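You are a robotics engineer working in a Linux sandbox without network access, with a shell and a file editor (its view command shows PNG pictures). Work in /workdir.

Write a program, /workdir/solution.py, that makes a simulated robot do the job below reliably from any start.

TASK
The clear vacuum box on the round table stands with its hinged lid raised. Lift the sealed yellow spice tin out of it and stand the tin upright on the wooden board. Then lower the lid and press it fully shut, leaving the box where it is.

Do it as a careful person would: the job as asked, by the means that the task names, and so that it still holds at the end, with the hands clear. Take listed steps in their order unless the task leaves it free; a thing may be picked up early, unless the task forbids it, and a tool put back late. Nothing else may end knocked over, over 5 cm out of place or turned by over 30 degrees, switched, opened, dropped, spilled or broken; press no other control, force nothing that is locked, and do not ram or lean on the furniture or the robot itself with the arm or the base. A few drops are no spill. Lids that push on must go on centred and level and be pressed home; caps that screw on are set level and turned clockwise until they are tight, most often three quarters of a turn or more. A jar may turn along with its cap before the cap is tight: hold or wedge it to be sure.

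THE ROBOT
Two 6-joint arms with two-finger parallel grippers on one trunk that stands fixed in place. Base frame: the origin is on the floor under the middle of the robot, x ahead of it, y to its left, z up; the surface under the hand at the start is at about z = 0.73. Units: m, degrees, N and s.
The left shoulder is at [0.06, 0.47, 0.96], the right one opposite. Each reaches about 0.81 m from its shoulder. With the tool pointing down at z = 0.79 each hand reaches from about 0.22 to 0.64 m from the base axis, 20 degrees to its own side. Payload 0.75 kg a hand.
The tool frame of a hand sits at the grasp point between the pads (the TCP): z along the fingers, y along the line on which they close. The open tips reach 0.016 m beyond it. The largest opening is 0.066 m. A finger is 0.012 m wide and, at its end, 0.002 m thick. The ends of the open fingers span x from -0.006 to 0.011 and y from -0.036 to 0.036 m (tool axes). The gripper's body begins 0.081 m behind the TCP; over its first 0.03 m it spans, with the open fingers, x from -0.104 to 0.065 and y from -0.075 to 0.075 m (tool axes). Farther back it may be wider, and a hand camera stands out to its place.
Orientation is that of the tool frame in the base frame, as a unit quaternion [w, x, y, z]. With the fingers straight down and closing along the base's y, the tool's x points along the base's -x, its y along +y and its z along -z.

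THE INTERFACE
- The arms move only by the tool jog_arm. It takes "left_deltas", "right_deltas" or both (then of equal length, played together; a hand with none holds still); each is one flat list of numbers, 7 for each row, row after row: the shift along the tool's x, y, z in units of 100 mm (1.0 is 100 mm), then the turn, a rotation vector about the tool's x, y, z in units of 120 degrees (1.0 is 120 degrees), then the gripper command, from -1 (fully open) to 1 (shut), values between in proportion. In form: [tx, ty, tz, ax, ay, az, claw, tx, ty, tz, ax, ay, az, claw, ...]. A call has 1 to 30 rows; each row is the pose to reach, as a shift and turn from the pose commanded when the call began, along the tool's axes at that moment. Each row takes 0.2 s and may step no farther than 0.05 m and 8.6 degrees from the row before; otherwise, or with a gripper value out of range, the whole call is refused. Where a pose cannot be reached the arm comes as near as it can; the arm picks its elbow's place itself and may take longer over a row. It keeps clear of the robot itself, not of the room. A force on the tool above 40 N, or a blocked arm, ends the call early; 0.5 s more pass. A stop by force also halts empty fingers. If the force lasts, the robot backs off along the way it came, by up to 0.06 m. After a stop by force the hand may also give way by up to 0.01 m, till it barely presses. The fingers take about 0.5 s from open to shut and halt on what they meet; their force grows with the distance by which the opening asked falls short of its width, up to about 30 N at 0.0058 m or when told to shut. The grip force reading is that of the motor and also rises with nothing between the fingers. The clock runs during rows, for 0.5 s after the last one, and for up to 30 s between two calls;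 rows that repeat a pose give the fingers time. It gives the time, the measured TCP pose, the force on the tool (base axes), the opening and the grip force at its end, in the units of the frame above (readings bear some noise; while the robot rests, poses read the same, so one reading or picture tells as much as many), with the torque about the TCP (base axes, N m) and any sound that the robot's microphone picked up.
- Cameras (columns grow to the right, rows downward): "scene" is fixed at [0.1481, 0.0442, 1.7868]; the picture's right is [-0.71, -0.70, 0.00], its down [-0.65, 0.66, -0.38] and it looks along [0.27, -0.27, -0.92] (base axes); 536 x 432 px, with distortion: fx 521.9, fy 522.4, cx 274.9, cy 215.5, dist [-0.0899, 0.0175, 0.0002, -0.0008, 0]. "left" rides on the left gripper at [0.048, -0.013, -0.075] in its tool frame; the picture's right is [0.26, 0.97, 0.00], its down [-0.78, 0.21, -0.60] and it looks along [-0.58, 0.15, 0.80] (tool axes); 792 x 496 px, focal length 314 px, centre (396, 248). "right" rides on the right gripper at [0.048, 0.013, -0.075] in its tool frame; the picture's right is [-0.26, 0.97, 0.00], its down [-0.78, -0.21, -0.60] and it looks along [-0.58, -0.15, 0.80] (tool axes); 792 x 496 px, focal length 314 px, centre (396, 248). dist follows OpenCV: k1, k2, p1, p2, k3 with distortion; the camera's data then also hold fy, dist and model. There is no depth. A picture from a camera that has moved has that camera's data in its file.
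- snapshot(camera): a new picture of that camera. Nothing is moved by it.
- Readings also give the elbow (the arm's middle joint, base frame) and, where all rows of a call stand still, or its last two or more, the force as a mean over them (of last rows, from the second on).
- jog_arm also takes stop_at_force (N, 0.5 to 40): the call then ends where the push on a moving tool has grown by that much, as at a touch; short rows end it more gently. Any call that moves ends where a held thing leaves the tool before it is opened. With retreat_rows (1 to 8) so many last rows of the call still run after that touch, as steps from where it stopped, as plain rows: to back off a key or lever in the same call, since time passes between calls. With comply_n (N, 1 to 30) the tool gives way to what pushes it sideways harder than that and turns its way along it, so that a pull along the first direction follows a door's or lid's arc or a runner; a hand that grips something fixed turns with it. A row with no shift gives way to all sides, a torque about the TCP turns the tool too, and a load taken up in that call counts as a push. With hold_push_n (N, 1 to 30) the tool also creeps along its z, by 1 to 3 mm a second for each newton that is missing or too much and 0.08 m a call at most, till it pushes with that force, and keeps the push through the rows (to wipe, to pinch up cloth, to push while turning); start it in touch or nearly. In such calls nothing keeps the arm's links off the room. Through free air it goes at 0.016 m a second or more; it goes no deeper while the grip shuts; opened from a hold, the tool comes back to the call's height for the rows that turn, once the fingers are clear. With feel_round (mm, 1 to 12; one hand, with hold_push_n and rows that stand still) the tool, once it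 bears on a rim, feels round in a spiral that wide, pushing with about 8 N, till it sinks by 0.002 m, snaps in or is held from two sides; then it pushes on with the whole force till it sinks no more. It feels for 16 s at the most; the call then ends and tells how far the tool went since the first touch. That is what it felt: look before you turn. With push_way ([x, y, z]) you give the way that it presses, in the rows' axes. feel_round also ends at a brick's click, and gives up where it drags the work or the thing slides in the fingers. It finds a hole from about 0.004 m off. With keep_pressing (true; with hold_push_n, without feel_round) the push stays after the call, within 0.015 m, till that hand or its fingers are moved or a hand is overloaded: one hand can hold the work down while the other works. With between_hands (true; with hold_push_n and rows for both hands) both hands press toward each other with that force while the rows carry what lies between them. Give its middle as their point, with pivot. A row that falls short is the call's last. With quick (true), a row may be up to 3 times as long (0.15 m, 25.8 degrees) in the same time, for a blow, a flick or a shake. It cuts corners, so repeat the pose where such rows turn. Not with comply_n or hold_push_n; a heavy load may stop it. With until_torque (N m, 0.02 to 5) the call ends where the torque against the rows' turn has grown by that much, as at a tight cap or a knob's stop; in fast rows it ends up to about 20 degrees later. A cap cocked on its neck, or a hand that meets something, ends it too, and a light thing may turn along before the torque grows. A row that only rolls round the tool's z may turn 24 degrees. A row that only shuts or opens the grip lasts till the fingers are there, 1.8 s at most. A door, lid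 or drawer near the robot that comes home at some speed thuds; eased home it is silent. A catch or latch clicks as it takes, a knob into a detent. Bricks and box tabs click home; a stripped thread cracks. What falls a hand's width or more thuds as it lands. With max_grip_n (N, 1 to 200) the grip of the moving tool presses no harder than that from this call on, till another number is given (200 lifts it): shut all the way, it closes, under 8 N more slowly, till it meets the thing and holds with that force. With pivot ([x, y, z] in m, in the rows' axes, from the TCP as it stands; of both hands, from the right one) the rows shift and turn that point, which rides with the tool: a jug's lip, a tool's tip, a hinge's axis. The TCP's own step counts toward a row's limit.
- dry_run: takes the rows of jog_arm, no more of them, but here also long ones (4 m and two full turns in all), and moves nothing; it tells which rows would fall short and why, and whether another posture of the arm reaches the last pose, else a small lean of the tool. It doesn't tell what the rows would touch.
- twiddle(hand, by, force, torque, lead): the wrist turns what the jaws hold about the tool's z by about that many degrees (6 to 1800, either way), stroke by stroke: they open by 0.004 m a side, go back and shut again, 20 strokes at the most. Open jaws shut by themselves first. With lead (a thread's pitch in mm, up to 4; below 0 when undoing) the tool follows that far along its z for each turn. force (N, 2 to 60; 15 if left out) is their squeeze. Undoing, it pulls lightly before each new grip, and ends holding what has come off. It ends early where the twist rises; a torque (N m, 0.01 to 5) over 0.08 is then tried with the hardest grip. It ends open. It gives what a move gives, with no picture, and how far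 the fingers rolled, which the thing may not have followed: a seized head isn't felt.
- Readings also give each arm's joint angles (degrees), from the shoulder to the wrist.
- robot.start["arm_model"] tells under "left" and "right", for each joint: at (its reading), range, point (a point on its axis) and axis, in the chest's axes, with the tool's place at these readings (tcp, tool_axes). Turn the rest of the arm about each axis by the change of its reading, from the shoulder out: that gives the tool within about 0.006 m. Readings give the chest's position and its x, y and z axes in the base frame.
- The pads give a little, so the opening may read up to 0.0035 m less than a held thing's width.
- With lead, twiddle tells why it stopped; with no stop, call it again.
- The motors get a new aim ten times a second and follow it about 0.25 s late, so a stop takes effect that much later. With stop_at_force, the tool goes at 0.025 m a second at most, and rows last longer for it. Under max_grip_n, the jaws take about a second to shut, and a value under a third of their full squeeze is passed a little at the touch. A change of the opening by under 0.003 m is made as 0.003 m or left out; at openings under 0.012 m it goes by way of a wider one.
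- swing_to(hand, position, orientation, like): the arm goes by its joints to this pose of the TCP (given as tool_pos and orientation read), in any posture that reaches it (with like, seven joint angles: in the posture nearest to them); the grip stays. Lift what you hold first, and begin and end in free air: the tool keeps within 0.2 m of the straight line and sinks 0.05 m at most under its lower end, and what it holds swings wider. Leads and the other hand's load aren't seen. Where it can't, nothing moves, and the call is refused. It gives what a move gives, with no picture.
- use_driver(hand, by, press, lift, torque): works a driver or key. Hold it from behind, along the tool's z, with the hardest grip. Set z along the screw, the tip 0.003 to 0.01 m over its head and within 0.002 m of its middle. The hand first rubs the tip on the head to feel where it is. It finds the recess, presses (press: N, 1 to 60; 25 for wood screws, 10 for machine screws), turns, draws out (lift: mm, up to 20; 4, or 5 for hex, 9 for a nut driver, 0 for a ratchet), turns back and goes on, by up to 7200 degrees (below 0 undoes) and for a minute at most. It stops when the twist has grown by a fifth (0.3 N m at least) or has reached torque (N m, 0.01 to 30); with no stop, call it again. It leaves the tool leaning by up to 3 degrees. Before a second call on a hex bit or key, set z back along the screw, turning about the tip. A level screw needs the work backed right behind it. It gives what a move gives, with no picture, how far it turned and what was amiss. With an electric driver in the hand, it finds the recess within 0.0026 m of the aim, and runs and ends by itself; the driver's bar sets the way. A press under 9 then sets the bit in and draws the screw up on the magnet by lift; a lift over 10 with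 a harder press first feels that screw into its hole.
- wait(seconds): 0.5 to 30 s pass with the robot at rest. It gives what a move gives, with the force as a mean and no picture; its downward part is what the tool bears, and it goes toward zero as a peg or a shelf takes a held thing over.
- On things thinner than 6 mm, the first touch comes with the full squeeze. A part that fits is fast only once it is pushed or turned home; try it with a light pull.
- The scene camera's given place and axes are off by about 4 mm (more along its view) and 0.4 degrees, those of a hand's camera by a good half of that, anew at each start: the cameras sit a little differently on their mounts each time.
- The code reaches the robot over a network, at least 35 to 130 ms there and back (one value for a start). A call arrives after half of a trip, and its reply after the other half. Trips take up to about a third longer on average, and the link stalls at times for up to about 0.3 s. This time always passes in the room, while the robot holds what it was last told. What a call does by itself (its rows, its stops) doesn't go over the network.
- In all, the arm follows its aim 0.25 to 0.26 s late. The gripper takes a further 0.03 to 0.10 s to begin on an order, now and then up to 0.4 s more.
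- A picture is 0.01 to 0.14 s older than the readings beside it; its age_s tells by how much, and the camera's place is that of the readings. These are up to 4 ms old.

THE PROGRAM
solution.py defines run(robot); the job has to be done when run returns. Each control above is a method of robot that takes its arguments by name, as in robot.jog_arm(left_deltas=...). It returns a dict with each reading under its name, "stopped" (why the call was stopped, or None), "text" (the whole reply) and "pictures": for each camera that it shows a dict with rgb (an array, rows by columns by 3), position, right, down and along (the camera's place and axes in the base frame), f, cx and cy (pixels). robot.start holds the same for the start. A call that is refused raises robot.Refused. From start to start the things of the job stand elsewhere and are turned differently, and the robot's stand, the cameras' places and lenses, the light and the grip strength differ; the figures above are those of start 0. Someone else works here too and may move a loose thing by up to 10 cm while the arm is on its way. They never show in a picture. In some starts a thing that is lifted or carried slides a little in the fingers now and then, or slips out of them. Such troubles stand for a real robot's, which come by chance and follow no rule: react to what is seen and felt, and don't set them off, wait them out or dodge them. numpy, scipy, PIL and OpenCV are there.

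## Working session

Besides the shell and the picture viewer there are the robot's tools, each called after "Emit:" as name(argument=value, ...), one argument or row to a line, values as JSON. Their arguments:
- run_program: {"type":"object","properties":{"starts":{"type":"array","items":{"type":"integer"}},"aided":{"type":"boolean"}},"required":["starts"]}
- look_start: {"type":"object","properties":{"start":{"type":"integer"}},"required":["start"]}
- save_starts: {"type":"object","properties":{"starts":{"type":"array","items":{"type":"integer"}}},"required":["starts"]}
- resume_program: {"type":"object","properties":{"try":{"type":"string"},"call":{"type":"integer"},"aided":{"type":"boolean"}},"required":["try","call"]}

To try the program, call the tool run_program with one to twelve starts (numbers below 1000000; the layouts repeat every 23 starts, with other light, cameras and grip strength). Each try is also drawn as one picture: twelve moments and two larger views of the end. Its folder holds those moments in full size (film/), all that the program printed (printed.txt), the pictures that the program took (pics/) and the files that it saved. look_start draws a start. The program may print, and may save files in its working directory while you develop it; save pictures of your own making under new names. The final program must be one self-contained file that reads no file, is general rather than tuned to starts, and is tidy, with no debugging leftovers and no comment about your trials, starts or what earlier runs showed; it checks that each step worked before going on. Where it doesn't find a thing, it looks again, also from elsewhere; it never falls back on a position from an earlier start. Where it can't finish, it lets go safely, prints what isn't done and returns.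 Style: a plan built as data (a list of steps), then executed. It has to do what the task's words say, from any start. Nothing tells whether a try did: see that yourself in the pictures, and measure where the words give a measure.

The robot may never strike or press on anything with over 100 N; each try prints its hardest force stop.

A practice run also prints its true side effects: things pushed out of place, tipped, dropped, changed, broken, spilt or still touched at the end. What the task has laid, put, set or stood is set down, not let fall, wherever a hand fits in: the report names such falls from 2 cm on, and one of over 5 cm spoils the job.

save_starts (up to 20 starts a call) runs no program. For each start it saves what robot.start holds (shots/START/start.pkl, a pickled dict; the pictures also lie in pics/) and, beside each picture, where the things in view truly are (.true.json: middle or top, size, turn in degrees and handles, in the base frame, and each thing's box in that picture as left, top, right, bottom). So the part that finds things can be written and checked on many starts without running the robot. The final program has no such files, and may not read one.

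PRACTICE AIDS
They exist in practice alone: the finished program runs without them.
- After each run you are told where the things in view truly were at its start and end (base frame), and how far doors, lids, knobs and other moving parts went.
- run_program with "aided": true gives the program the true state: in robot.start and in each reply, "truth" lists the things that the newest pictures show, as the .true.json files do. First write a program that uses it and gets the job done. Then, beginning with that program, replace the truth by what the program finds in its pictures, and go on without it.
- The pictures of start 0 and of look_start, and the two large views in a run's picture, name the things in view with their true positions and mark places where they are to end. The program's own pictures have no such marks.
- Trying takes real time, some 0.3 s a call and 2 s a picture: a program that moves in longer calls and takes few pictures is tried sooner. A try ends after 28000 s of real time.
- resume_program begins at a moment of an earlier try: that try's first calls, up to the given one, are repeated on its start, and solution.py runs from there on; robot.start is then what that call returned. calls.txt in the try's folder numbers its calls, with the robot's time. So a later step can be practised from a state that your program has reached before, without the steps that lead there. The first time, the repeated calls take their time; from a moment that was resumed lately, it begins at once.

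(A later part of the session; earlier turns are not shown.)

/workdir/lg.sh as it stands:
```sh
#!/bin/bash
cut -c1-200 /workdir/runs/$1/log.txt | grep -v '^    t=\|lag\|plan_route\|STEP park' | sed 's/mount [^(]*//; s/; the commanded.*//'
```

```bash
cd /workdir && for s in 21 20; do echo == $s; ./lg.sh 015_start$s | sed -n '/DEV drop/,/look at the lid/p' | cut -c1-190 | grep -v 'STEP \(lift\|let\|set\|line\|grip\)\|miss at 0.0\|find_box\|find_board' | awk '/^   view/{printf "%s",$0; next}1'; done
```

```text
== 21
Planning anew after: lift the tin: DEV drop
STEP survey the table
   scene 7 ([0.511, -0.134, 0.762], 90)
   search_tin: 1.32 [510.5, -137.5, 772.1] [0.93, -0.35, 0.06] (2.2s)
   planning for tin in box frame [0.0, 0.0, 41.0] axis [0. 0. 1.], 2 spots
   transfers [('right', 0.03, (0.003, 0.004), 0.11, 'hd 2 tilt 16 lean 0 xz 0.28', [373.0, -301.0, 777.0], 0)] (2.6s)
STEP look at the tin
   view 8 ([0.511, -0.134, 0.762], 90)   register: 90 0.75 shift [2.1, 3.2, 2.1] turn [0.0, 1.4, 0.2] (1.1s)
   tin 1.40 [512.3, -138.1, 764.3] [0.94, -0.33, 0.01]
Planning anew after: look at the tin: the tin is not as it was planned for
   planning for tin in box frame [24.0, -22.4, 34.3] axis [0.99 0.13 0.01], 2 spots
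   transfers [('right', 0.014, (0.004, 0.014), 0.45, 'hd -7 tilt 31 lean 1 xz 0.51', [501.1, -107.3, 762.3], 90)] (103.9s)
STEP look at the tin
   view 9 ([0.511, -0.134, 0.762], 90)   register: 90 0.73 shift [-4.2, 3.7, 2.2] turn [0.2, 0.6, 1.6] (0.5s)
   tin 1.45 [509.9, -136.9, 761.9] [0.95, -0.32, -0.01]
   view 10 ([0.511, -0.134, 0.762], 90)   tin 1.42 [510.5, -138.0, 764.0] [0.94, -0.33, -0.01]
   view 11 ([0.511, -0.134, 0.762], 90)   tin 1.35 [510.9, -138.3, 763.5] [0.94, -0.33, -0.01]
STEP close in on the tin
   view 12 ([0.511, -0.134, 0.762], 90)   tin 1.28 [511.2, -138.4, 762.9] [0.95, -0.33, -0.02]
      miss at 0: [-0.5, -0.3, 0.3]
      miss at 0: [-0.5, -0.3, 0.3]
STEP draw the tin away from the tub's walls
STEP check the tin
   view 13 ([0.504, -0.097, 0.762], 90)   tin 1.44 [502.7, -99.3, 763.0] [0.86, -0.5, -0.01]
   planning for tin in box frame [-2.1, 7.8, 33.0] axis [ 1.   -0.06 -0.01], 2 spots
   transfers [('right', 0.03, (0.003, 0.006), 0.19, 'hd 19 tilt 14 lean -6 xz 0.23', [488.4, -307.7, 756.0], 90), ('right', 0.03, (0.003, 0.006), 0.2, 'hd -13 tilt 42 lean 5 xz -0.67', [373.
STEP look at the tin
   view 14 ([0.504, -0.097, 0.762], 90)   register: 90 0.82 shift [3.6, 0.9, -1.8] turn [-1.9, -0.6, -1.2] (0.9s)
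   tin 1.55 [505.5, -101.2, 763.0] [0.86, -0.51, -0.02]
   view 15 ([0.504, -0.097, 0.762], 90)   tin 1.43 [507.0, -99.3, 762.5] [0.86, -0.52, -0.0]
   view 16 ([0.504, -0.097, 0.762], 90)   tin 1.41 [507.4, -99.6, 762.6] [0.85, -0.52, 0.0]
   view 17 ([0.504, -0.097, 0.762], 90)   tin 1.37 [507.8, -99.2, 761.9] [0.86, -0.52, -0.0]
STEP close in on the tin
   view 18 ([0.504, -0.097, 0.762], 90)   tin 1.17 [508.0, -98.1, 762.0] [0.85, -0.52, 0.0]
      miss at 0: [1.3, -0.9, 0.1]
      miss at 0: [1.3, -0.9, 0.1]
   STOPPED stopped in row 6 (right hand): the held thing left the tool
Planning anew after: lift the tin: stopped in row 6 (right hand): the held thing left the tool
STEP survey the table
   scene 19 ([0.501, -0.095, 0.762], 90)
   search_tin: 1.42 [501.0, -98.8, 769.7] [0.84, -0.54, 0.05] (2.3s)
   planning for tin in box frame [0.0, 0.0, 41.0] axis [0. 0. 1.], 2 spots
   transfers [('right', 0.03, (0.003, 0.004), 0.09, 'hd 2 tilt 16 lean 0 xz 0.28', [373.0, -301.0, 777.0], 0)] (2.2s)
STEP look at the tin
   view 20 ([0.501, -0.095, 0.762], 90)   register: 90 0.76 shift [2.0, 3.5, 2.7] turn [1.8, -0.0, -0.3] (0.6s)
   tin 1.47 [502.3, -98.9, 762.7] [0.84, -0.54, -0.04]
Planning anew after: look at the tin: the tin is not as it was planned for
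   planning for tin in box frame [-2.6, 8.0, 32.7] axis [ 0.99 -0.1  -0.04], 2 spots
   transfers [('right', 0.03, (0.003, 0.006), 0.19, 'hd 13 tilt 12 lean -4 xz 0.20', [488.4, -307.7, 756.0], 90), ('right', 0.03, (0.003, 0.006), 0.2, 'hd -13 tilt 42 lean 5 xz -0.67', [373.
STEP look at the tin
   view 21 ([0.501, -0.095, 0.762], 90)   register: 90 0.84 shift [-1.3, 3.4, -1.6] turn [-1.7, -0.5, -0.1] (0.7s)
   tin 1.52 [502.1, -99.2, 762.2] [0.84, -0.54, -0.02]
   view 22 ([0.501, -0.095, 0.762], 90)   tin 1.47 [503.6, -98.1, 761.5] [0.83, -0.55, 0.01]
   view 23 ([0.501, -0.095, 0.762], 90)   tin 1.48 [503.2, -98.1, 760.9] [0.84, -0.55, -0.01]
   view 24 ([0.501, -0.095, 0.762], 90)   tin 1.39 [503.2, -97.3, 761.0] [0.83, -0.55, 0.01]
STEP close in on the tin
   view 25 ([0.501, -0.095, 0.762], 90)   tin 1.27 [503.3, -96.6, 760.2] [0.83, -0.55, -0.0]
      miss at 0: [-1.5, -1.2, 1.6]
      miss at 0: [-1.5, -1.2, 1.6]
STEP carry the tin
Planning anew after: carry the tin: no clear way for the right arm
STEP carry the tin
STEP check the tin
   view 26 ([0.496, -0.37, 0.755], 90)   tin 1.55 [496.7, -369.0, 754.5] [0.71, -0.7, -0.01]
   planning for tin in box frame [114.3, -235.5, 24.5] axis [ 0.95 -0.3  -0.01], 2 spots
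   transfers [('right', 0.03, (0.003, 0.006), 0.23, 'hd 153 tilt 27 lean 4 xz 0.44', [373.0, -301.0, 777.0], 0)] (14.1s)
STEP look at the tin
   view 27 ([0.496, -0.37, 0.755], 90)   tin 1.32 [496.2, -354.4, 753.4] [0.75, -0.64, -0.17]
Planning anew after: look at the tin: the tin is not as it was planned for
   planning for tin in box frame [107.3, -222.7, 23.4] axis [ 0.96 -0.24 -0.17], 2 spots
   transfers [('right', 0.03, (0.003, 0.006), 0.27, 'hd 149 tilt 38 lean 11 xz 0.58', [373.0, -301.0, 777.0], 0)] (13.1s)
STEP look at the tin
   view 28 ([0.496, -0.37, 0.755], 90)   tin 1.29 [488.1, -351.1, 744.6] [0.72, -0.63, -0.3]
   view 29 ([0.496, -0.37, 0.755], 90)   tin 1.25 [503.0, -362.4, 765.6] [0.74, -0.67, 0.0]
   view 30 ([0.496, -0.37, 0.755], 90)   tin 1.46 [501.9, -360.4, 762.8] [0.73, -0.68, 0.02]
   view 31 ([0.496, -0.37, 0.755], 90)   tin 1.45 [501.7, -360.6, 762.3] [0.73, -0.68, 0.01]
STEP close in on the tin
   view 32 ([0.496, -0.37, 0.755], 90)   tin 1.38 [501.7, -360.8, 761.9] [0.73, -0.68, -0.01]
      miss at 0: [-0.5, 1.5, 0.5]
      miss at 0: [-0.5, 1.5, 0.5]
STEP carry the tin
   scene 33 ([0.357, -0.311, 0.844], 4)
   view 34 ([0.357, -0.311, 0.844], 4)   view 35 ([0.355, -0.31, 0.812], 4)STEP check the tin
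   view 36 ([0.353, -0.308, 0.777], 0)   tin 1.44 [367.8, -299.9, 791.1] [0.0, 0.0, 1.0]
Planning anew after: check the tin: the tin does not stand fully on the board
STEP survey the table
   scene 37 ([0.353, -0.308, 0.777], 0)
   search_tin: 1.06 [351.2, -308.4, 795.6] [0.0, 0.0, 1.0] (2.5s)
   plan_lid_push: right (-0.136, -0.065, 0) hd 77 tilt 25 lean 21 xz -0.21 (0.5s)
   plan_lid_push: right (-0.157, 0, -0.002) hd 67 tilt 15 lean 0 xz -0.26 (0.6s)
STEP look at the lid
== 20
Planning anew after: lift the tin: DEV drop
STEP survey the table
   scene 7 ([0.385, 0.267, 0.762], 90)
   search_tin: 1.04 [390.9, 275.7, 750.6] [-0.99, -0.09, -0.07] (2.3s)
   planning for tin in box frame [0.0, 0.0, 41.0] axis [0. 0. 1.], 3 spots
   transfers [('left', 0.03, (0.003, 0.004), 0.13, 'hd -0 tilt 16 lean 0 xz 0.28', [394.0, -52.0, 777.0], 0)] (4.1s)
STEP look at the tin
   view 8 ([0.385, 0.267, 0.762], 90)   register: 90 0.61 shift [3.7, -4.7, 2.0] turn [-0.9, -0.4, 0.5] (0.5s)
   tin 1.29 [389.2, 271.4, 760.4] [-0.99, -0.12, -0.01]
Planning anew after: look at the tin: the tin is not as it was planned for
   planning for tin in box frame [-19.6, -33.4, 30.4] axis [-0.99 -0.11 -0.01], 3 spots
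   transfers [('left', 0.056, (0.004, 0.014), 0.61, 'hd -29 tilt 18 lean 11 xz 0.25', [400.8, 291.5, 762.3], 90)] (72.3s)
STEP look at the tin
   view 9 ([0.385, 0.267, 0.762], 90)   register: 90 0.67 shift [2.1, 0.6, 0.6] turn [0.7, 1.1, 0.0] (1.2s)
   tin 1.38 [388.7, 271.1, 760.2] [-0.99, -0.12, 0.01]
   view 10 ([0.385, 0.267, 0.762], 90)   tin 1.41 [391.7, 271.3, 761.6] [-0.99, -0.12, 0.0]
   view 11 ([0.385, 0.267, 0.762], 90)   tin 1.37 [392.5, 271.2, 761.6] [-0.99, -0.12, 0.0]
STEP close in on the tin
   view 12 ([0.385, 0.267, 0.762], 90)   tin 1.24 [391.7, 270.0, 759.7] [-0.99, -0.09, 0.07]
      miss at 0: [-0.8, -0.0, 4.1]
   view 13 ([0.385, 0.267, 0.762], 90)   tin 1.29 [392.8, 268.7, 763.3] [-0.99, -0.11, 0.01]
      miss at 0: [0.4, 1.4, -2.3]
      miss at 0: [0.4, 1.4, -2.3]
STEP draw the tin away from the tub's walls
STEP check the tin
   view 14 ([0.397, 0.289, 0.762], 90)   tin 1.40 [400.8, 288.8, 762.8] [-0.99, -0.12, 0.02]
   planning for tin in box frame [-7.8, -16.0, 32.8] axis [-0.99 -0.11  0.02], 3 spots
   transfers [('left', 0.035, (0.004, 0.014), 0.19, 'hd -40 tilt 7 lean 5 xz 0.09', [408.5, 304.9, 762.6], 89)] (32.9s)
STEP look at the tin
   view 15 ([0.397, 0.289, 0.762], 90)   register: 90 0.84 shift [-0.5, 2.8, -2.4] turn [0.1, -0.6, 0.3] (0.9s)
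   tin 1.39 [401.1, 293.3, 761.2] [-0.99, -0.13, -0.0]
   view 16 ([0.397, 0.289, 0.762], 90)   tin 1.35 [402.8, 293.9, 761.4] [-0.99, -0.14, 0.01]
   view 17 ([0.397, 0.289, 0.762], 90)   tin 1.38 [403.8, 293.3, 761.4] [-0.99, -0.14, 0.0]
STEP close in on the tin
   view 18 ([0.397, 0.289, 0.762], 90)   tin 1.29 [404.2, 293.3, 761.3] [-0.99, -0.14, 0.01]
      miss at 0: [1.3, 0.8, -0.4]
      miss at 0: [1.3, 0.8, -0.4]
STEP draw the tin away from the tub's walls
STEP check the tin
   view 19 ([0.406, 0.295, 0.761], 90)   tin 1.41 [410.0, 298.9, 759.1] [-0.99, -0.12, 0.01]
   planning for tin in box frame [1.4, -6.1, 29.1] axis [-0.99 -0.11  0.01], 3 spots
   transfers [('left', 0.04, (0.003, 0.006), 0.37, 'hd 7 tilt 30 lean -0 xz 0.49', [394.0, -52.0, 777.0], 0)] (25.0s)
STEP look at the tin
   view 20 ([0.406, 0.295, 0.761], 90)   register: 90 0.61 shift [-6.3, -13.2, 1.6] turn [-0.7, 1.1, -1.8] (0.5s)
   tin 1.34 [410.3, 299.7, 758.2] [-0.99, -0.12, 0.0]
   view 21 ([0.406, 0.295, 0.761], 90)   tin 1.34 [415.2, 299.3, 763.3] [-0.99, -0.12, -0.0]
   view 22 ([0.406, 0.295, 0.761], 90)   tin 1.35 [414.3, 299.4, 762.8] [-0.99, -0.12, 0.01]
   view 23 ([0.406, 0.295, 0.761], 90)   tin 1.30 [416.2, 298.3, 762.8] [-0.99, -0.12, -0.02]
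STEP close in on the tin
   view 24 ([0.406, 0.295, 0.761], 90)   tin 1.35 [418.4, 296.9, 764.1] [-0.99, -0.13, -0.05]
      miss at 0: [2.8, 1.2, -0.5]
   view 25 ([0.406, 0.295, 0.761], 90)   tin 1.29 [419.2, 296.9, 764.6] [-0.99, -0.14, -0.07]
      miss at 0: [-0.3, -1.9, 1.1]
      miss at 0: [-0.3, -1.9, 1.1]
STEP carry the tin
   scene 26 ([0.384, -0.038, 0.846], 2)
   view 27 ([0.384, -0.038, 0.847], 2)   view 28 ([0.383, -0.039, 0.814], 2)STEP check the tin
   view 29 ([0.382, -0.041, 0.777], 0)   tin 1.42 [392.2, -58.5, 796.2] [0.0, 0.0, 1.0]
Planning anew after: check the tin: the tin does not stand fully on the board
STEP survey the table
   scene 30 ([0.382, -0.041, 0.777], 0)
   search_tin: 0.93 [392.6, -33.7, 770.6] [-0.17, -0.02, 0.98] (2.3s)
   plan_lid_push: left (-0.136, 0.055, 0) hd -60 tilt 5 lean -4 xz -0.04 (3.7s)
   plan_lid_push: left (-0.157, 0, -0.002) hd -120 tilt 0 lean -0 xz 0.00 (0.9s)
STEP look at the lid
```

```bash
cd /workdir && ls && wc -l src/*.py && cat mk.sh && cat src/a_geo.py src/b_arm.py
```

```text
dbg.py
dev.py
e1.py
ed.py
env.py
kin0.py
lg.sh
lib0.py
mk.sh
mont.py
new_reg.py
new_see.py
pics
runs
shots
show.py
solution.py
src
src_v1
src_v2
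start0
t1.py
t10.py
t11.py
t12.py
t13.py
t14.py
t15.py
t16.py
t17.py
t18.py
t19.py
t2.py
t20.py
t21.py
t22.py
t23.py
t24.py
t25.py
t26.py
t27.py
t28.py
t29.py
t3.py
t30.py
t31.py
t32.py
t33.py
t34.py
t35.py
t36.py
t4.py
t5.py
t6.py
t7.py
t8.py
t9.py
tab.py
v
wrap.py
x1.py
x_drop.py
  281 src/a_geo.py
  157 src/b_arm.py
  421 src/c_see.py
  269 src/d_plan.py
  434 src/e_job.py
 1562 total
#!/bin/bash
cd /workdir; if [ "$1" = final ]; then cat src/*.py > solution.py; else cat src/*.py wrap.py $2 > solution.py; fi; python3 -c "import solution"
"""Take the spice tin out of the vacuum box, stand it on the board, and press the lid shut.

Lengths are in metres, angles in degrees and forces in newtons, in the robot's base frame.
"""
import re
from dataclasses import dataclass, replace
from functools import cached_property
from itertools import product

import cv2
import numpy as np
from scipy.optimize import least_squares
from scipy.spatial.transform import Rotation

HANDS = ("left", "right")
UP = np.array([0.0, 0.0, 1.0])
TABLE_Z = 0.73


class Trouble(Exception):
    """A step went wrong; the message says how."""


class Stopped(Trouble):
    """The robot ended a move early."""


# ---------------------------------------------------------------- geometry

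def turn(axis, degrees):
    """Rotation matrix, or a stack of them, about the axis 'x', 'y' or 'z'."""
    angle = np.radians(np.asarray(degrees, float))
    i, j, k = {"x": (1, 2, 0), "y": (2, 0, 1), "z": (0, 1, 2)}[axis]
    matrix = np.zeros(angle.shape + (3, 3))
    matrix[..., k, k] = 1
    matrix[..., i, i] = matrix[..., j, j] = np.cos(angle)
    matrix[..., j, i], matrix[..., i, j] = np.sin(angle), -np.sin(angle)
    return matrix


def rotation_vector(matrix):
    return Rotation.from_matrix(matrix).as_rotvec(degrees=True)


def rotation_matrix(vector):
    return Rotation.from_rotvec(vector, degrees=True).as_matrix()


def transposed(matrices):
    return np.swapaxes(matrices, -1, -2)


def norm(vectors):
    return np.linalg.norm(vectors, axis=-1)


def ramp(values, low, high):
    return np.clip((values - low) / (high - low), 0, 1)


def swing(first, second):
    """The least rotation that takes one direction into the other."""
    return Rotation.align_vectors([second], [first])[0].as_matrix()


def tool_axes(heading, tilt, roll=0.0, lean=0.0):
    """Fingers pointing down, tilted towards the heading; without roll and lean, they close level."""
    return turn("z", heading) @ turn("x", lean) @ turn("y", 180 - np.asarray(tilt, float)) @ turn("z", roll)


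@dataclass
class Block:
    """A cuboid that spans low..high in the frame given by origin and axes."""
    origin: np.ndarray
    axes: np.ndarray
    low: tuple
    high: tuple

    def corners(self):
        return self.origin + np.array(list(product(*zip(self.low, self.high)))) @ self.axes.T

    def distance(self, points):
        local = (points - self.origin) @ self.axes
        beyond = np.maximum(self.low - local, local - self.high)
        return norm(np.maximum(beyond, 0)) + np.minimum(beyond.max(-1), 0)


# ---------------------------------------------------------------- the things of the job

@dataclass
class Box:
    """The vacuum box. Its x runs from its middle to the hinge, its y along the hinge."""
    foot: np.ndarray
    heading: float
    lid_angle: float = 90.0

    FLOOR, HALF_INSIDE = 0.006, np.array([0.063, 0.08])

    @property
    def axes(self):
        return turn("z", self.heading)

    def lid_frame(self):
        """Origin on the hinge, -x towards the tab, z out of the lid's outer face."""
        return self.foot + self.axes @ [0.075, 0, 0.092], self.axes @ turn("y", self.lid_angle)

    def parts(self):
        body, lid = (self.foot, self.axes), self.lid_frame()
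        return {
            "tub": Block(*body, (-0.068, -0.085, 0), (0.068, 0.085, 0.076)),
            "base": Block(*body, (-0.075, -0.09, 0), (0.075, 0.09, 0.006)),
            "gauge": Block(*body, (-0.07, -0.14, 0.001), (-0.05, -0.085, 0.07)),
            "lid": Block(*lid, (-0.1485, -0.088, -0.0145), (-0.003, 0.088, -0.0005)),
            "tab": Block(*lid, (-0.174, -0.02, -0.011), (-0.1485, 0.02, -0.003)),
            "pump": Block(*lid, (-0.083, 0.022, 0), (-0.047, 0.058, 0.054)),
            "key": Block(*lid, (-0.113, -0.058, 0), (-0.097, -0.042, 0.007)),
        }

    def solids(self):
        """The parts as a hand meets them, with the tub hollow."""
        parts = self.parts()
        tub = parts.pop("tub")
        for axis, side in product((0, 1), (0, 1)):
            low, high = list(tub.low), list(tub.high)
            if side:
                low[axis] = self.HALF_INSIDE[axis]
            else:
                high[axis] = -self.HALF_INSIDE[axis]
            parts[f"wall{axis}{side}"] = replace(tub, low=tuple(low), high=tuple(high))
        return parts

    def holds(self, point):
        local = (point - self.foot) @ self.axes
        return abs(local[0]) < 0.075 and abs(local[1]) < 0.09


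@dataclass
class Board:
    foot: np.ndarray
    heading: float

    HALF_LENGTH, HALF_WIDTH, HEIGHT = 0.09, 0.05, 0.012

    def block(self):
        return Block(self.foot, turn("z", self.heading), (-self.HALF_LENGTH, -self.HALF_WIDTH, 0),
                     (self.HALF_LENGTH, self.HALF_WIDTH, self.HEIGHT))

    def inset(self, points):
        """How far the points lie inside the board's outline."""
        local = np.abs((points - self.foot) @ turn("z", self.heading))
        return np.minimum(self.HALF_LENGTH - local[..., 0], self.HALF_WIDTH - local[..., 1])


@dataclass(eq=False)
class Tin:
    """The spice tin; the z of its axes runs from its foot to its cap."""
    middle: np.ndarray
    axes: np.ndarray

    RADIUS, HEIGHT, CAP = 0.026, 0.07, 0.012

    @classmethod
    def resting(cls, spot, heading=0.0, tilt=0.0):
        """The tin on a level surface over that spot, its cap tilted towards the heading."""
        tin = cls(spot, turn("z", heading) @ turn("y", tilt))
        return replace(tin, middle=spot + tin.extent(UP) * UP)

    @property
    def axis(self):
        return self.axes[:, 2]

    @property
    def tilt(self):
        return np.degrees(np.arccos(np.clip(self.axis[2], -1, 1)))

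    def extent(self, directions):
        """How far the tin reaches from its middle in a direction, or in each column of a matrix."""
        along = np.minimum(np.abs(self.axis @ directions), 1)
        return self.HEIGHT / 2 * along + self.RADIUS * np.sqrt(1 - along ** 2)

    def points(self, angle, height, radius=RADIUS):
        """Points at these angles (radians) round the axis and heights over the middle."""
        angle, height, radius = np.broadcast_arrays(angle, height, radius)
        return self.middle + np.stack([radius * np.cos(angle), radius * np.sin(angle), height], -1) @ self.axes.T

    def rims(self, inset=0.0):
        """Points round both ends, that far inside the tin."""
        ends = (self.HEIGHT / 2 - inset) * np.array([[-1], [1]])
        return self.points(np.arange(10) * np.pi / 5, ends, self.RADIUS - inset).reshape(-1, 3)

    def block(self):
        half = np.array([self.RADIUS, self.RADIUS, self.HEIGHT / 2])
        return Block(self.middle, self.axes, tuple(-half), tuple(half))


TABLE = Block(np.zeros(3), np.eye(3), (-2, -2, 0), (2, 2, TABLE_Z))
UNSEEN = Block(np.zeros(3), np.eye(3), (0.25, -1, 0), (1, 1, TABLE_Z + 0.29))   # where things may stand
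PLATFORM = Block(np.zeros(3), np.eye(3), (-0.25, -0.6, 0.78), (0.182, 0.6, 0.835))


# ---------------------------------------------------------------- the arm's shape

def gap(points, radii, blocks):
    """Least distance of each set of spheres from the blocks."""
    return np.min([(block.distance(points) - radii).min(-1) for block in blocks], 0)


def hand_spheres(opening):
    """Spheres (x, y, z, radius in the tool frame) that fill the hand, from the fingertips backwards."""
    finger = [(0.001, 0.007, 0.001, 0.014, 0.002), (0.0, 0.008, 0.003, 0.007, 0.003),
              (-0.001, 0.009, 0.005, -0.001, 0.004), (-0.005, 0.011, 0.008, -0.011, 0.005),
              (-0.009, 0.012, 0.011, -0.024, 0.008), (-0.016, 0.016, 0.015, -0.044, 0.012),
              (-0.009, 0.009, 0.017, -0.063, 0.013)]
    one_side = [(x, opening / 2 + y, z, radius) for *both_x, y, z, radius in finger for x in both_x] + [
        (0.009, 0.063, -0.085, 0.015), (-0.009, 0.063, -0.085, 0.015), (0.009, 0.025, -0.085, 0.015),
        (-0.009, 0.025, -0.085, 0.015), (0.052, 0.013, -0.078, 0.012), (0.030, 0.013, -0.083, 0.008),
        (-0.097, 0.013, -0.105, 0.011), (-0.105, 0.013, -0.116, 0.011), (-0.073, 0.012, -0.122, 0.014)]
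    spheres = [(x, side * y, z, radius) for x, y, z, radius in one_side for side in (1, -1)]
    return np.array(spheres + [(-0.012, 0, -0.115, 0.032), (0, 0, -0.16, 0.042), (0, 0, -0.2, 0.042)])


class Linkage:
    """Kinematics of one arm. Joints: waist, shoulder, elbow, forearm roll, wrist bend, wrist roll.

    The hand truly lies by `shift` and `twist` off the pose that the joints' readings give.
    """
    UPPER, FORE, HAND, ELBOW_OFFSET = 0.30594, 0.3, 0.2, 11.31
    LOW = np.array([-110, -70, 30, -160, 10, -169])
    HIGH = np.array([110, 67, 150, 160, 121, 169])

    def __init__(self, model, chest):
        self.shoulder = np.add(model["point"][1], chest)
        self.side = model["axis"][0][2]
        self.shift, self.twist = np.zeros(3), np.eye(3)

    def from_reading(self, angles):
        return np.delete(angles, 2) * [self.side, 1, 1, self.side, 1, self.side]

    def chain(self, joints):
        """Elbow, wrist, TCP and tool axes, as the robot reckons them."""
        q = np.moveaxis(joints, -1, 0)
        waist = turn("z", q[0])
        elbow = self.shoulder + self.UPPER * (waist @ turn("y", q[1] + self.ELBOW_OFFSET))[..., 2]
        forearm = waist @ turn("y", q[1] + q[2])
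        wrist = elbow + self.FORE * forearm[..., 2]
        axes = forearm @ turn("z", q[3]) @ turn("y", q[4]) @ turn("z", q[5])
        return elbow, wrist, wrist + self.HAND * axes[..., 2], axes

    def pose(self, joints):
        position, axes = self.chain(joints)[2:]
        return position + self.shift, self.twist @ axes

    def joints(self, position, axes):
        """Elbow-up joint angles; a pose out of reach gives a straight elbow, which slack() rejects."""
        axes = self.twist.T @ axes
        wrist = position - self.shift - self.HAND * axes[..., 2] - self.shoulder
        span = norm(wrist)

        def angle(a, b, opposite):
            return np.degrees(np.arccos(np.clip((a * a + b * b - opposite ** 2) / (2 * a * b), -1, 1)))

        waist = np.degrees(np.arctan2(wrist[..., 1], wrist[..., 0]))
        upper = np.degrees(np.arccos(wrist[..., 2] / span)) - angle(span, self.UPPER, self.FORE)
        bend = 180 - angle(self.UPPER, self.FORE, span)
        m = transposed(turn("z", waist) @ turn("y", upper + bend)) @ axes
        wrist_angles = np.degrees([np.arctan2(m[..., 1, 2], m[..., 0, 2]),
                                   np.arccos(np.clip(m[..., 2, 2], -1, 1)),
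                                   np.arctan2(m[..., 2, 1], -m[..., 2, 0])])
        return np.stack([waist, upper - self.ELBOW_OFFSET, bend + self.ELBOW_OFFSET, *wrist_angles], -1)

    def slack(self, joints):
        """Degrees left to the nearest end of the joints' comfortable ranges."""
        return np.minimum(joints - self.LOW, self.HIGH - joints).min(-1)

    def clearance(self, joints, spheres, blocks):
        """Least distance of the given spheres on the hand, and of the forearm, from the blocks."""
        elbow, wrist, position, axes = self.chain(joints)
        points = position[..., None, :] + self.shift + spheres[:, :3] @ transposed(self.twist @ axes)
        along = np.array([[0.2], [0.4], [0.7], [1.0]])
        forearm = wrist[..., None, :] + along * (elbow - wrist)[..., None, :]
        return gap(np.concatenate([points, forearm], -2), np.r_[spheres[:, 3], 0.05, 0.045, 0.04, 0.04], blocks)


# ---------------------------------------------------------------- moving an arm

OPEN, SHUT = -1.0, 1.0
FULL_OPENING = 0.066


class Arm(Linkage):
    """One arm. It keeps track of the commanded joints and leads them by the joints' sag and friction."""
    PARKED = np.array([-35.0, -28, 100, 0, 105, 0])

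    def __init__(self, robot, hand):
        super().__init__(robot.start["arm_model"][hand], robot.start["chest position"])
        self.robot, self.hand = robot, hand
        self.parked = self.PARKED * [self.side, 1, 1, 1, 1, 1]
        self.grip = OPEN
        self.way_out = None     # the shift that takes the hand out of a tight place
        self.shunned = []       # postures in which something went wrong
        self.heard_click = False
        self.take_readings(robot.start)
        self.aim = self.now
        self.trim = np.zeros(6)
        self.mount_error, self.mount_rating = np.zeros(3), 0.8

    def take_readings(self, reply):
        self.reply = reply
        self.now = self.from_reading(reply[f"{self.hand}_joint angles"])
        self.position = self.shift + reply[f"{self.hand}_tool_pos"]
        self.axes = self.twist @ Rotation.from_quat(np.roll(reply[f"{self.hand}_orientation"], -1)).as_matrix()
        self.force = np.array(reply[f"{self.hand}_ft_force"])
        self.opening = reply[f"{self.hand}_opening"]
        self.heard_click |= bool(re.search(r"^heard:.*click", reply["text"], re.MULTILINE))

    def correct(self, motion):
        """Take in that the hand truly lies by this motion off where it was believed to be."""
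        self.shift = self.shift + motion.point(self.position) - self.position
        self.twist = motion.axes @ self.twist
        self.take_readings(self.reply)

    def forget_shift(self):
        self.shift = np.zeros(3)
        self.take_readings(self.reply)

    def give(self, joints):
        """Degrees by which a joint's command must lead it: against gravity, and against friction."""
        upper = np.sin(np.radians(joints[1] + self.ELBOW_OFFSET))
        fore = np.sin(np.radians(joints[1] + joints[2]))
        sag = np.array([0, -1.02 * upper - 0.95 * fore, -0.3 * fore, 0, -0.1, 0])
        friction = np.array([0.15, abs(0.24 + 0.52 * upper + 0.66 * fore), 0.47 * fore, 0.2, 0.2, 0.2])
        return sag + self.trim, friction

    def anchor(self):
        """Command the present pose outright, so that the command that rows start from is known."""
        self.trim = np.zeros(6)
        self.aim = self.now + self.give(self.now)[0]
        position, axes = self.chain(self.aim)[2:]
        try:
            self.take_readings(self.robot.swing_to(
                hand=self.hand, position=position.tolist(),
                orientation=np.roll(Rotation.from_matrix(axes).as_quat(), 1).tolist(),
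                like=self.reply[f"{self.hand}_joint angles"]))
        except self.robot.Refused as refusal:
            print(f"The {self.hand} arm could not be anchored: {refusal}")

    def send(self, aims):
        """Command the joint angles as rows."""
        rows, last = [], self.aim
        for aim in aims:
            count = int(np.ceil(self.stride(last, aim, 0.04, 7.0))) or 1
            rows += list(np.linspace(last, aim, count + 1)[1:])
            last = aim
        for first in range(0, len(rows), 30):
            chunk = np.array(rows[first:first + 30])
            start, start_axes = self.chain(self.aim)[2:]
            positions, axes = self.chain(chunk)[2:]
            deltas = np.c_[(positions - start) @ start_axes / 0.1, rotation_vector(start_axes.T @ axes) / 120,
                           np.full(len(chunk), self.grip)]
            self.take_readings(self.robot.jog_arm(**{f"{self.hand}_deltas": deltas.ravel().tolist()}))
            self.aim = chunk[-1]
            if self.reply["stopped"]:
                reason = self.reply["stopped"]
                if "force" in reason:
                    self.shunned.append(self.now)
                self.anchor()
                raise Stopped(reason)

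    def stride(self, first, second, length, angle):
        """The way between two postures, counted in steps of that length or angle."""
        (p, a), (q, b) = self.pose(first), self.pose(second)
        return max(norm(q - p) / length, norm(rotation_vector(a.T @ b)) / angle, np.abs(second - first).max() / angle)

    def follow(self, postures, step=0.025, free=True):
        """Go through closely spaced postures, at up to that step a row, easing in and out."""
        postures = np.vstack([self.now, postures])
        way = np.r_[0, np.cumsum([self.stride(a, b, step, 240 * step) for a, b in zip(postures, postures[1:])])]
        time = np.linspace(0, 1, int(1.25 * way[-1]) + 2)
        eased = way[-1] * (time + time * time * (3 - 2 * time)) / 2
        postures = np.array([np.interp(eased, way, joint) for joint in postures.T]).T
        aims = []
        for before, posture in zip(postures, postures[1:]):
            sag, friction = self.give(posture)
            sense = np.tanh((posture - before) / 0.06)
            aims.append(posture + sag + sense * friction)
        self.send(aims)
        if free:
            self.trim += np.clip(0.7 * (postures[-1] - self.now) * np.abs(sense), -0.6, 0.6)

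    def line(self, position, axes):
        """Postures along the straight line from here to that pose."""
        share = np.linspace(0, 1, 13)[1:, None]
        twist = rotation_vector(self.axes.T @ axes)
        postures = self.joints(self.position + share * (position - self.position),
                               self.axes @ rotation_matrix(share * twist))
        if self.slack(postures).min() < -5:
            raise Trouble(f"the {self.hand} arm cannot reach {position.round(3)}")
        return postures

    def glide(self, position, axes, within=1.0):
        """Move in a straight line through free air, and correct till the TCP reads within that distance."""
        for _ in range(4):
            self.follow(self.line(position, axes), 0.012)
            if norm(self.position - position) < within:
                break

    def press(self, position, axes):
        """Head for a pose that may lie beyond a touch."""
        posture = self.line(position, axes)[-1]
        sag, friction = self.give(posture)
        self.send([posture + sag + np.tanh((posture - self.now) / 0.06) * friction] * 2)

    def creep(self, position, axes, way, step):
        """Go to a pose in short steps; returns whether something held the hand back along that way."""
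        for point in np.linspace(self.position, position, int(norm(position - self.position) / step) + 2)[1:]:
            self.press(point, axes)
            if (point - self.position) @ way > 0.005:
                self.relax()
                return True
        return False

    def withdraw(self):
        way_out, self.way_out = self.way_out, None
        if way_out is not None:
            self.glide(self.position + way_out, self.axes)

    def relax(self):
        """Stop pushing, whichever way the arm was last driven."""
        self.send([self.now + self.give(self.now)[0]])

    def set_grip(self, grip):
        self.grip = grip
        self.send([self.aim] * 4)

    def open(self, opening=FULL_OPENING):
        grip = SHUT + (OPEN - SHUT) * opening / FULL_OPENING
        if grip != self.grip:
            self.set_grip(grip)
```

```bash
cd /workdir && cat src/d_plan.py
```

```text
# ---------------------------------------------------------------- planning

PAD = (0.003, 0, 0.004)             # the middle of the pads
TIP = np.array([0.004, 0, 0.016])   # the end of the shut fingers
NARROW = 0.06                       # an opening for tight places
LOOK, HOVER, LIFT = 0.15, 0.065, 0.095
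RELAY_COST, COST_LIMIT = 0.25, 2.5


def posture_costs(arm, postures, clearance_of):
    """Cost of each run of postures (stations first): close shaves, strained joints, and earlier mishaps."""
    slack = arm.slack(postures).min(0)
    usable = (slack > 0) & (np.abs(np.diff(postures, axis=0)).max((0, -1), initial=0) < 50)
    clearance, postures = clearance_of(usable), postures[:, usable]
    stretch = np.exp((arm.LOW[2] - postures[..., 2].min(0)) / 10)
    mishaps = sum(np.exp(-(norm(postures - posture).min(0) / 20) ** 2) for posture in arm.shunned)
    costs = np.full(slack.shape, np.inf)
    costs[usable] = np.exp(-np.maximum(clearance, -0.05) / 0.005) + 200 * np.maximum(-clearance, 0) \
        + 0.25 * np.exp(-slack[usable] / 4) + 0.3 * stretch + 0.3 * mishaps
    return costs


@dataclass(frozen=True)
class Grip:
    """Where the fingers go on the tin, and what that costs in safety."""
    cost: float
    depth: float            # below the cap
    lean: float = 0         # sideways, against the tin's axis
    pad: tuple = PAD        # the point of the tool that goes on the tin's axis
    opening: float = FULL_OPENING

    def point(self, tin, axes):
        """Where the TCP is when a hand with these axes has the tin in this grip."""
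        return tin.middle + (tin.HEIGHT / 2 - self.depth) * tin.axis - axes @ self.pad


def firm_grips(tin):
    """Grips to carry the tin by, as it rests; the safest come first."""
    if tin.tilt < 30:
        grips = [Grip(cost + 0.012 * abs(lean), depth, lean) for lean in (0, 8, -8, 16, -16)
                 for depth, cost in ((0.03, 0), (0.022, 0.03), (0.012, 0.14), (0.003, 0.35))]
    else:
        grips = [Grip(cost + extra, depth, 0, (0.003, 0, z), opening)
                 for z, opening, extra in ((0.006, FULL_OPENING, 0), (0.012, NARROW, 0.15))
                 for depth, cost in ((0.03, 0), (0.04, 0.03), (0.02, 0.05), (0.05, 0.1), (0.012, 0.2), (0.058, 0.25))]
    return sorted(grips, key=lambda grip: grip.cost)


def light_grips(tin):
    """Grips with the very ends of the fingers, good enough to draw the tin away from the tub's walls."""
    ends = ((0.004, 0.014, 0), (0.004, 0.02, 0.15), (0.012, 0.012, 0.1), (-0.004, 0.012, 0.1),
            (0.004, 0.025, 0.6), (0.014, 0.019, 0.6), (-0.006, 0.019, 0.6))
    depths = (0.014,) if tin.tilt < 30 else (0.035, 0.014, 0.056)
    grips = [Grip(cost + 0.01 * abs(lean), depth, lean, (x, 0, z), NARROW)
             for (x, z, cost), depth, lean in product(ends, depths, (0, 12, -12))]
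    return sorted(grips, key=lambda grip: grip.cost)


@dataclass
class Transfer:
    """One arm takes the tin from `start`, with that grip and those tool axes, and leaves it as `goal`."""
    arm: Arm
    grip: Grip
    axes: np.ndarray
    start: Tin
    goal: Tin
    cost: float


class TinPlanner:
    """Finds ways to take and leave the tin. A hold is the tool's axes in the tin's frame."""
    TILT, ROLL, SPIN = np.meshgrid(np.arange(0, 181, 4), [0, 180], np.arange(0, 360, 5), indexing="ij")

    def __init__(self, arms, box, board):
        self.arms, self.box, self.board = arms, box, board
        self.blocks = [TABLE, PLATFORM, board.block(), *box.solids().values()]
        self.tables = {}

    def settled(self, tin):
        """The tin set right by what must hold: it rests on its support and, in the tub, between the walls."""
        box, middle = self.box, tin.middle
        support = Board.HEIGHT * (self.board.inset(middle) > 0)
        if box.holds(middle):
            support, level = Box.FLOOR, box.axes[:, :2]
            play = Box.HALF_INSIDE - tin.extent(level)
            middle = box.foot + level @ np.clip((middle - box.foot) @ level, -play, play)
        return replace(tin, middle=np.r_[middle[:2], TABLE_Z + support + tin.extent(UP)])

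    def lift_of(self, tin):
        """The shift that lifts the tin clear of the tub's rim, and away from the lid."""
        if not self.box.holds(tin.middle):
            return 0.08 * UP
        along, across, _ = (tin.middle - self.box.foot) @ self.box.axes
        return self.box.axes @ [min(-0.012 - along, 0), -0.15 * across, LIFT]

    def hold_costs(self, arm, grip, tin, holds):
        """Cost of taking or leaving the tin with each of the holds."""
        near = [block for block in self.blocks if block.distance(tin.middle) < 0.35]
        axes = tin.axes @ holds
        point = grip.point(tin, axes)
        hand = hand_spheres(grip.opening)
        tips = np.r_[hand[:16], hand_spheres(2 * tin.RADIUS)[:16]]      # before and after they shut
        room = np.where(axes[..., 2, 2] < -0.3, 1.0, -1.0)
        room[room > 0] = gap(point[room > 0, None] + tips[:, :3] @ transposed(axes[room > 0]), tips[:, 3], near)
        fit = room > -0.003
        axes, point, back = axes[fit], point[fit], -axes[fit][..., 2]
        stations = (point + LOOK * back, point + HOVER * back, point, point + self.lift_of(tin))
        postures = np.array([arm.joints(station, axes) for station in stations])

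        def clearance_of(usable):
            gaps = arm.clearance(postures[:, usable], hand, near) - [[0.012], [0.003], [0], [0.003]]
            return np.minimum(gaps.min(0), room[fit][usable])

        costs = np.full(fit.shape, np.inf)
        costs[fit] = posture_costs(arm, postures, clearance_of) + 0.12 * (1 - back[:, 2]) \
            + 0.0001 * np.abs(postures[2, :, 3:]).sum(-1)
        return costs

    def table(self, arm, grip, tin):
        """The costs of all holds, by tilt, roll and spin."""
        if (arm, grip, tin) not in self.tables:
            holds = tool_axes(self.SPIN, self.TILT, self.ROLL, grip.lean)
            self.tables[arm, grip, tin] = self.hold_costs(arm, grip, tin, holds)
        return self.tables[arm, grip, tin]

    def transfer(self, tin, grips, goals, limit):
        """The cheapest transfer of the tin to one of the (goal, extra cost) pairs, or None."""
        cheapest = None
        for grip, arm, (goal, extra) in product(grips, self.arms, goals):
            if grip.cost + extra >= limit or norm(goal.middle - arm.shoulder) > 0.81:
                continue
            costs = self.table(arm, grip, tin) + grip.cost + extra
            if costs.min() < limit:
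                leaving = self.table(arm, grip, goal)
                costs = costs + (leaving / 2 if self.box.holds(goal.middle) else leaving.min(-1, keepdims=True))
            if costs.min() < limit:
                limit, index = costs.min(), costs.argmin()
                hold = tool_axes(self.SPIN.flat[index], self.TILT.flat[index], self.ROLL.flat[index], grip.lean)
                cheapest = Transfer(arm, grip, tin.axes @ hold, tin, goal, limit)
        return cheapest

    def board_goals(self):
        """Places for the tin on the board, with extra costs; the middle is best."""
        along = turn("z", self.board.heading)[:, 0]
        return [(Tin.resting(self.board.foot + Board.HEIGHT * UP + offset * along), 3 * abs(offset))
                for offset in (0, 0.035, -0.035)]

    def tub_goals(self, tin):
        """Places for the tin, unturned, nearer to the tub's middle."""
        way = (self.box.foot - tin.middle) * [1, 1, 0]
        return [(replace(tin, middle=tin.middle + share * way), extra)
                for share, extra in ((1, 0), (0.6, 0.1)) if self.box.holds(tin.middle) and share * norm(way) > 0.015]

    def transfers(self, tin, spots):
        """Stand the tin on the board in one go or, if that is safer, by way of one of these free spots.

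        Where the tub's walls leave no room for that, the tin is only drawn away from them.
        """
        tin, goals = self.settled(tin), self.board_goals()
        direct = self.transfer(tin, firm_grips(tin), goals, COST_LIMIT)
        chosen, limit = ([direct], direct.cost) if direct else (None, COST_LIMIT)
        attitudes = [(0, 0)] + [(heading, 90) for heading in range(0, 360, 45) if tin.tilt > 30]
        for spot, attitude in product(spots, attitudes):
            if limit < RELAY_COST + 0.1:
                break
            stopover = Tin.resting(spot, *attitude)
            second = self.transfer(stopover, firm_grips(stopover)[:1], goals, min(limit - RELAY_COST, 0.6))
            first = second and self.transfer(tin, firm_grips(tin), [(stopover, 0)], limit - RELAY_COST - second.cost)
            if first:
                chosen, limit = [first, second], first.cost + second.cost + RELAY_COST - 0.05
        drawing = self.transfer(tin, light_grips(tin), self.tub_goals(tin), limit - RELAY_COST if chosen else limit)
        if not (drawing or chosen):
            raise Trouble("no arm can get a safe grip on the tin")
        return [drawing] if drawing else chosen

    def put(self, arm, grip, hold, goal):
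        """Cost and tool axes of the best way to leave the held tin as the goal."""
        holds = turn("z", np.arange(0, 360, 3)) @ hold
        travel = norm(rotation_vector(goal.axes @ holds @ arm.axes.T))
        costs = self.hold_costs(arm, grip, goal, holds) + 0.0005 * travel
        return costs.min(), goal.axes @ holds[costs.argmin()]


TAB = (-0.157, 0, -0.002)                                   # places on the lid's outer face, in its frame
LID_SPOTS = (TAB, (-0.136, 0.055, 0), (-0.136, -0.065, 0))
AJAR = 25


@dataclass
class LidPush:
    """One arm's way to turn the lid down to an angle, with its shut fingertips on a spot of it."""
    arm: Arm
    axes: np.ndarray
    spot: tuple
    angle: float

    def touching(self, box, angle):
        """Where the TCP is when the fingertips touch the spot, with the lid at that angle."""
        hinge, lid_axes = replace(box, lid_angle=angle).lid_frame()
        return hinge + lid_axes @ self.spot - self.axes @ TIP

    def lookout(self, box):
        """Where the TCP is when the hand's camera has the box in full view."""
        return box.foot + box.axes @ [0.01, 0, 0.09] - self.axes @ [-0.04, 0, 0.21]

    def way_in(self, box):
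        """Over the lid's edge, and down behind it."""
        behind = self.touching(box, box.lid_angle) + 0.035 * box.lid_frame()[1][:, 2]
        return [behind + 0.055 * np.sin(np.radians(box.lid_angle)) * UP, behind]

    def costs(self, box, others):
        """Cost of the push for each of its stacked tool axes."""
        arm, spheres = self.arm, hand_spheres(0)
        angles = np.linspace(box.lid_angle, self.angle, 4)
        stations = [self.lookout(box), *self.way_in(box), *(self.touching(box, angle) for angle in angles)]
        postures = np.array([arm.joints(station, self.axes) for station in [*stations, stations[-1] - 0.015 * UP]])

        def clearance_of(which):
            usable = postures[:, which]
            gaps = [arm.clearance(usable[0], hand_spheres(FULL_OPENING), box.parts().values()) - 0.015,
                    arm.clearance(usable[1:3], spheres, box.parts().values()).min(0),
                    arm.clearance(usable, spheres, [PLATFORM, *others]).min(0) - 0.01]
            for angle, posture in zip(angles, usable[3:]):
                parts = replace(box, lid_angle=angle).parts()
                gaps.append(arm.clearance(posture, spheres, [parts["pump"], parts["key"], parts["gauge"]]))
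                gaps.append(arm.clearance(posture, spheres[spheres[:, 2] < -0.03], [parts["lid"], parts["tab"]]) + 0.005)
            return np.min(gaps, 0)

        hooking = np.maximum(self.axes[..., 2] @ box.lid_frame()[1][:, 2], 0)
        return posture_costs(arm, postures, clearance_of) + 0.6 * (1 + self.axes[..., 2, 2]) + 0.3 * hooking ** 2 \
            + 0.0001 * np.abs(postures[3, ..., 3:]).sum(-1) + 0.2 * abs(self.spot[1])


def plan_lid_push(arms, box, spots, angle, others):
    heading, tilt, roll = np.meshgrid(np.arange(0, 360, 10), np.arange(0, 61, 5), np.arange(0, 360, 30))
    axes = tool_axes(heading.ravel(), tilt.ravel(), roll.ravel())
    options = []
    for arm, spot in product(arms, spots):
        costs = LidPush(arm, axes, spot, angle).costs(box, others)
        options.append((costs.min(), LidPush(arm, axes[costs.argmin()], spot, angle)))
    cost, push = min(options, key=lambda option: option[0])
    if cost > COST_LIMIT:
        raise Trouble("no arm can get at the lid")
    return push


def plan_route(arm, target, spheres, blocks):
    """Postures from here to the target posture that keep clear, directly or by one detour."""
    def legs(via):
        share = np.linspace(0, 1, 16)[1:, None]
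        via = via[..., None, :]
        return np.concatenate([arm.now + share * (via - arm.now), via + share * (target - via)], -2)

    wanted = min(0.03, arm.clearance(np.array([arm.now, target]), spheres, blocks).min() - 0.003)
    middle = (arm.now + target) / 2
    if arm.clearance(legs(middle), spheres, blocks).min() >= wanted:
        return legs(middle)
    random = np.random.default_rng(0)
    share, reach = random.uniform(0, 1, (2, 500, 1))
    vias = arm.now + share * (target - arm.now) + reach * random.normal(0, [14, 20, 20, 10, 15, 10], (500, 6))
    routes = legs(vias[arm.slack(vias) > 0])
    shortfall = np.maximum(wanted - arm.clearance(routes, spheres, blocks).min(-1), 0)
    length = norm(np.diff(arm.pose(routes)[0], axis=1)).sum(-1) + 0.001 * norm(np.diff(routes, axis=1)).sum(-1)
    best = np.argmin(length + 100 * shortfall)
    if shortfall[best] > 0.012:
        raise Trouble(f"no clear way for the {arm.hand} arm")
    return routes[best]
```

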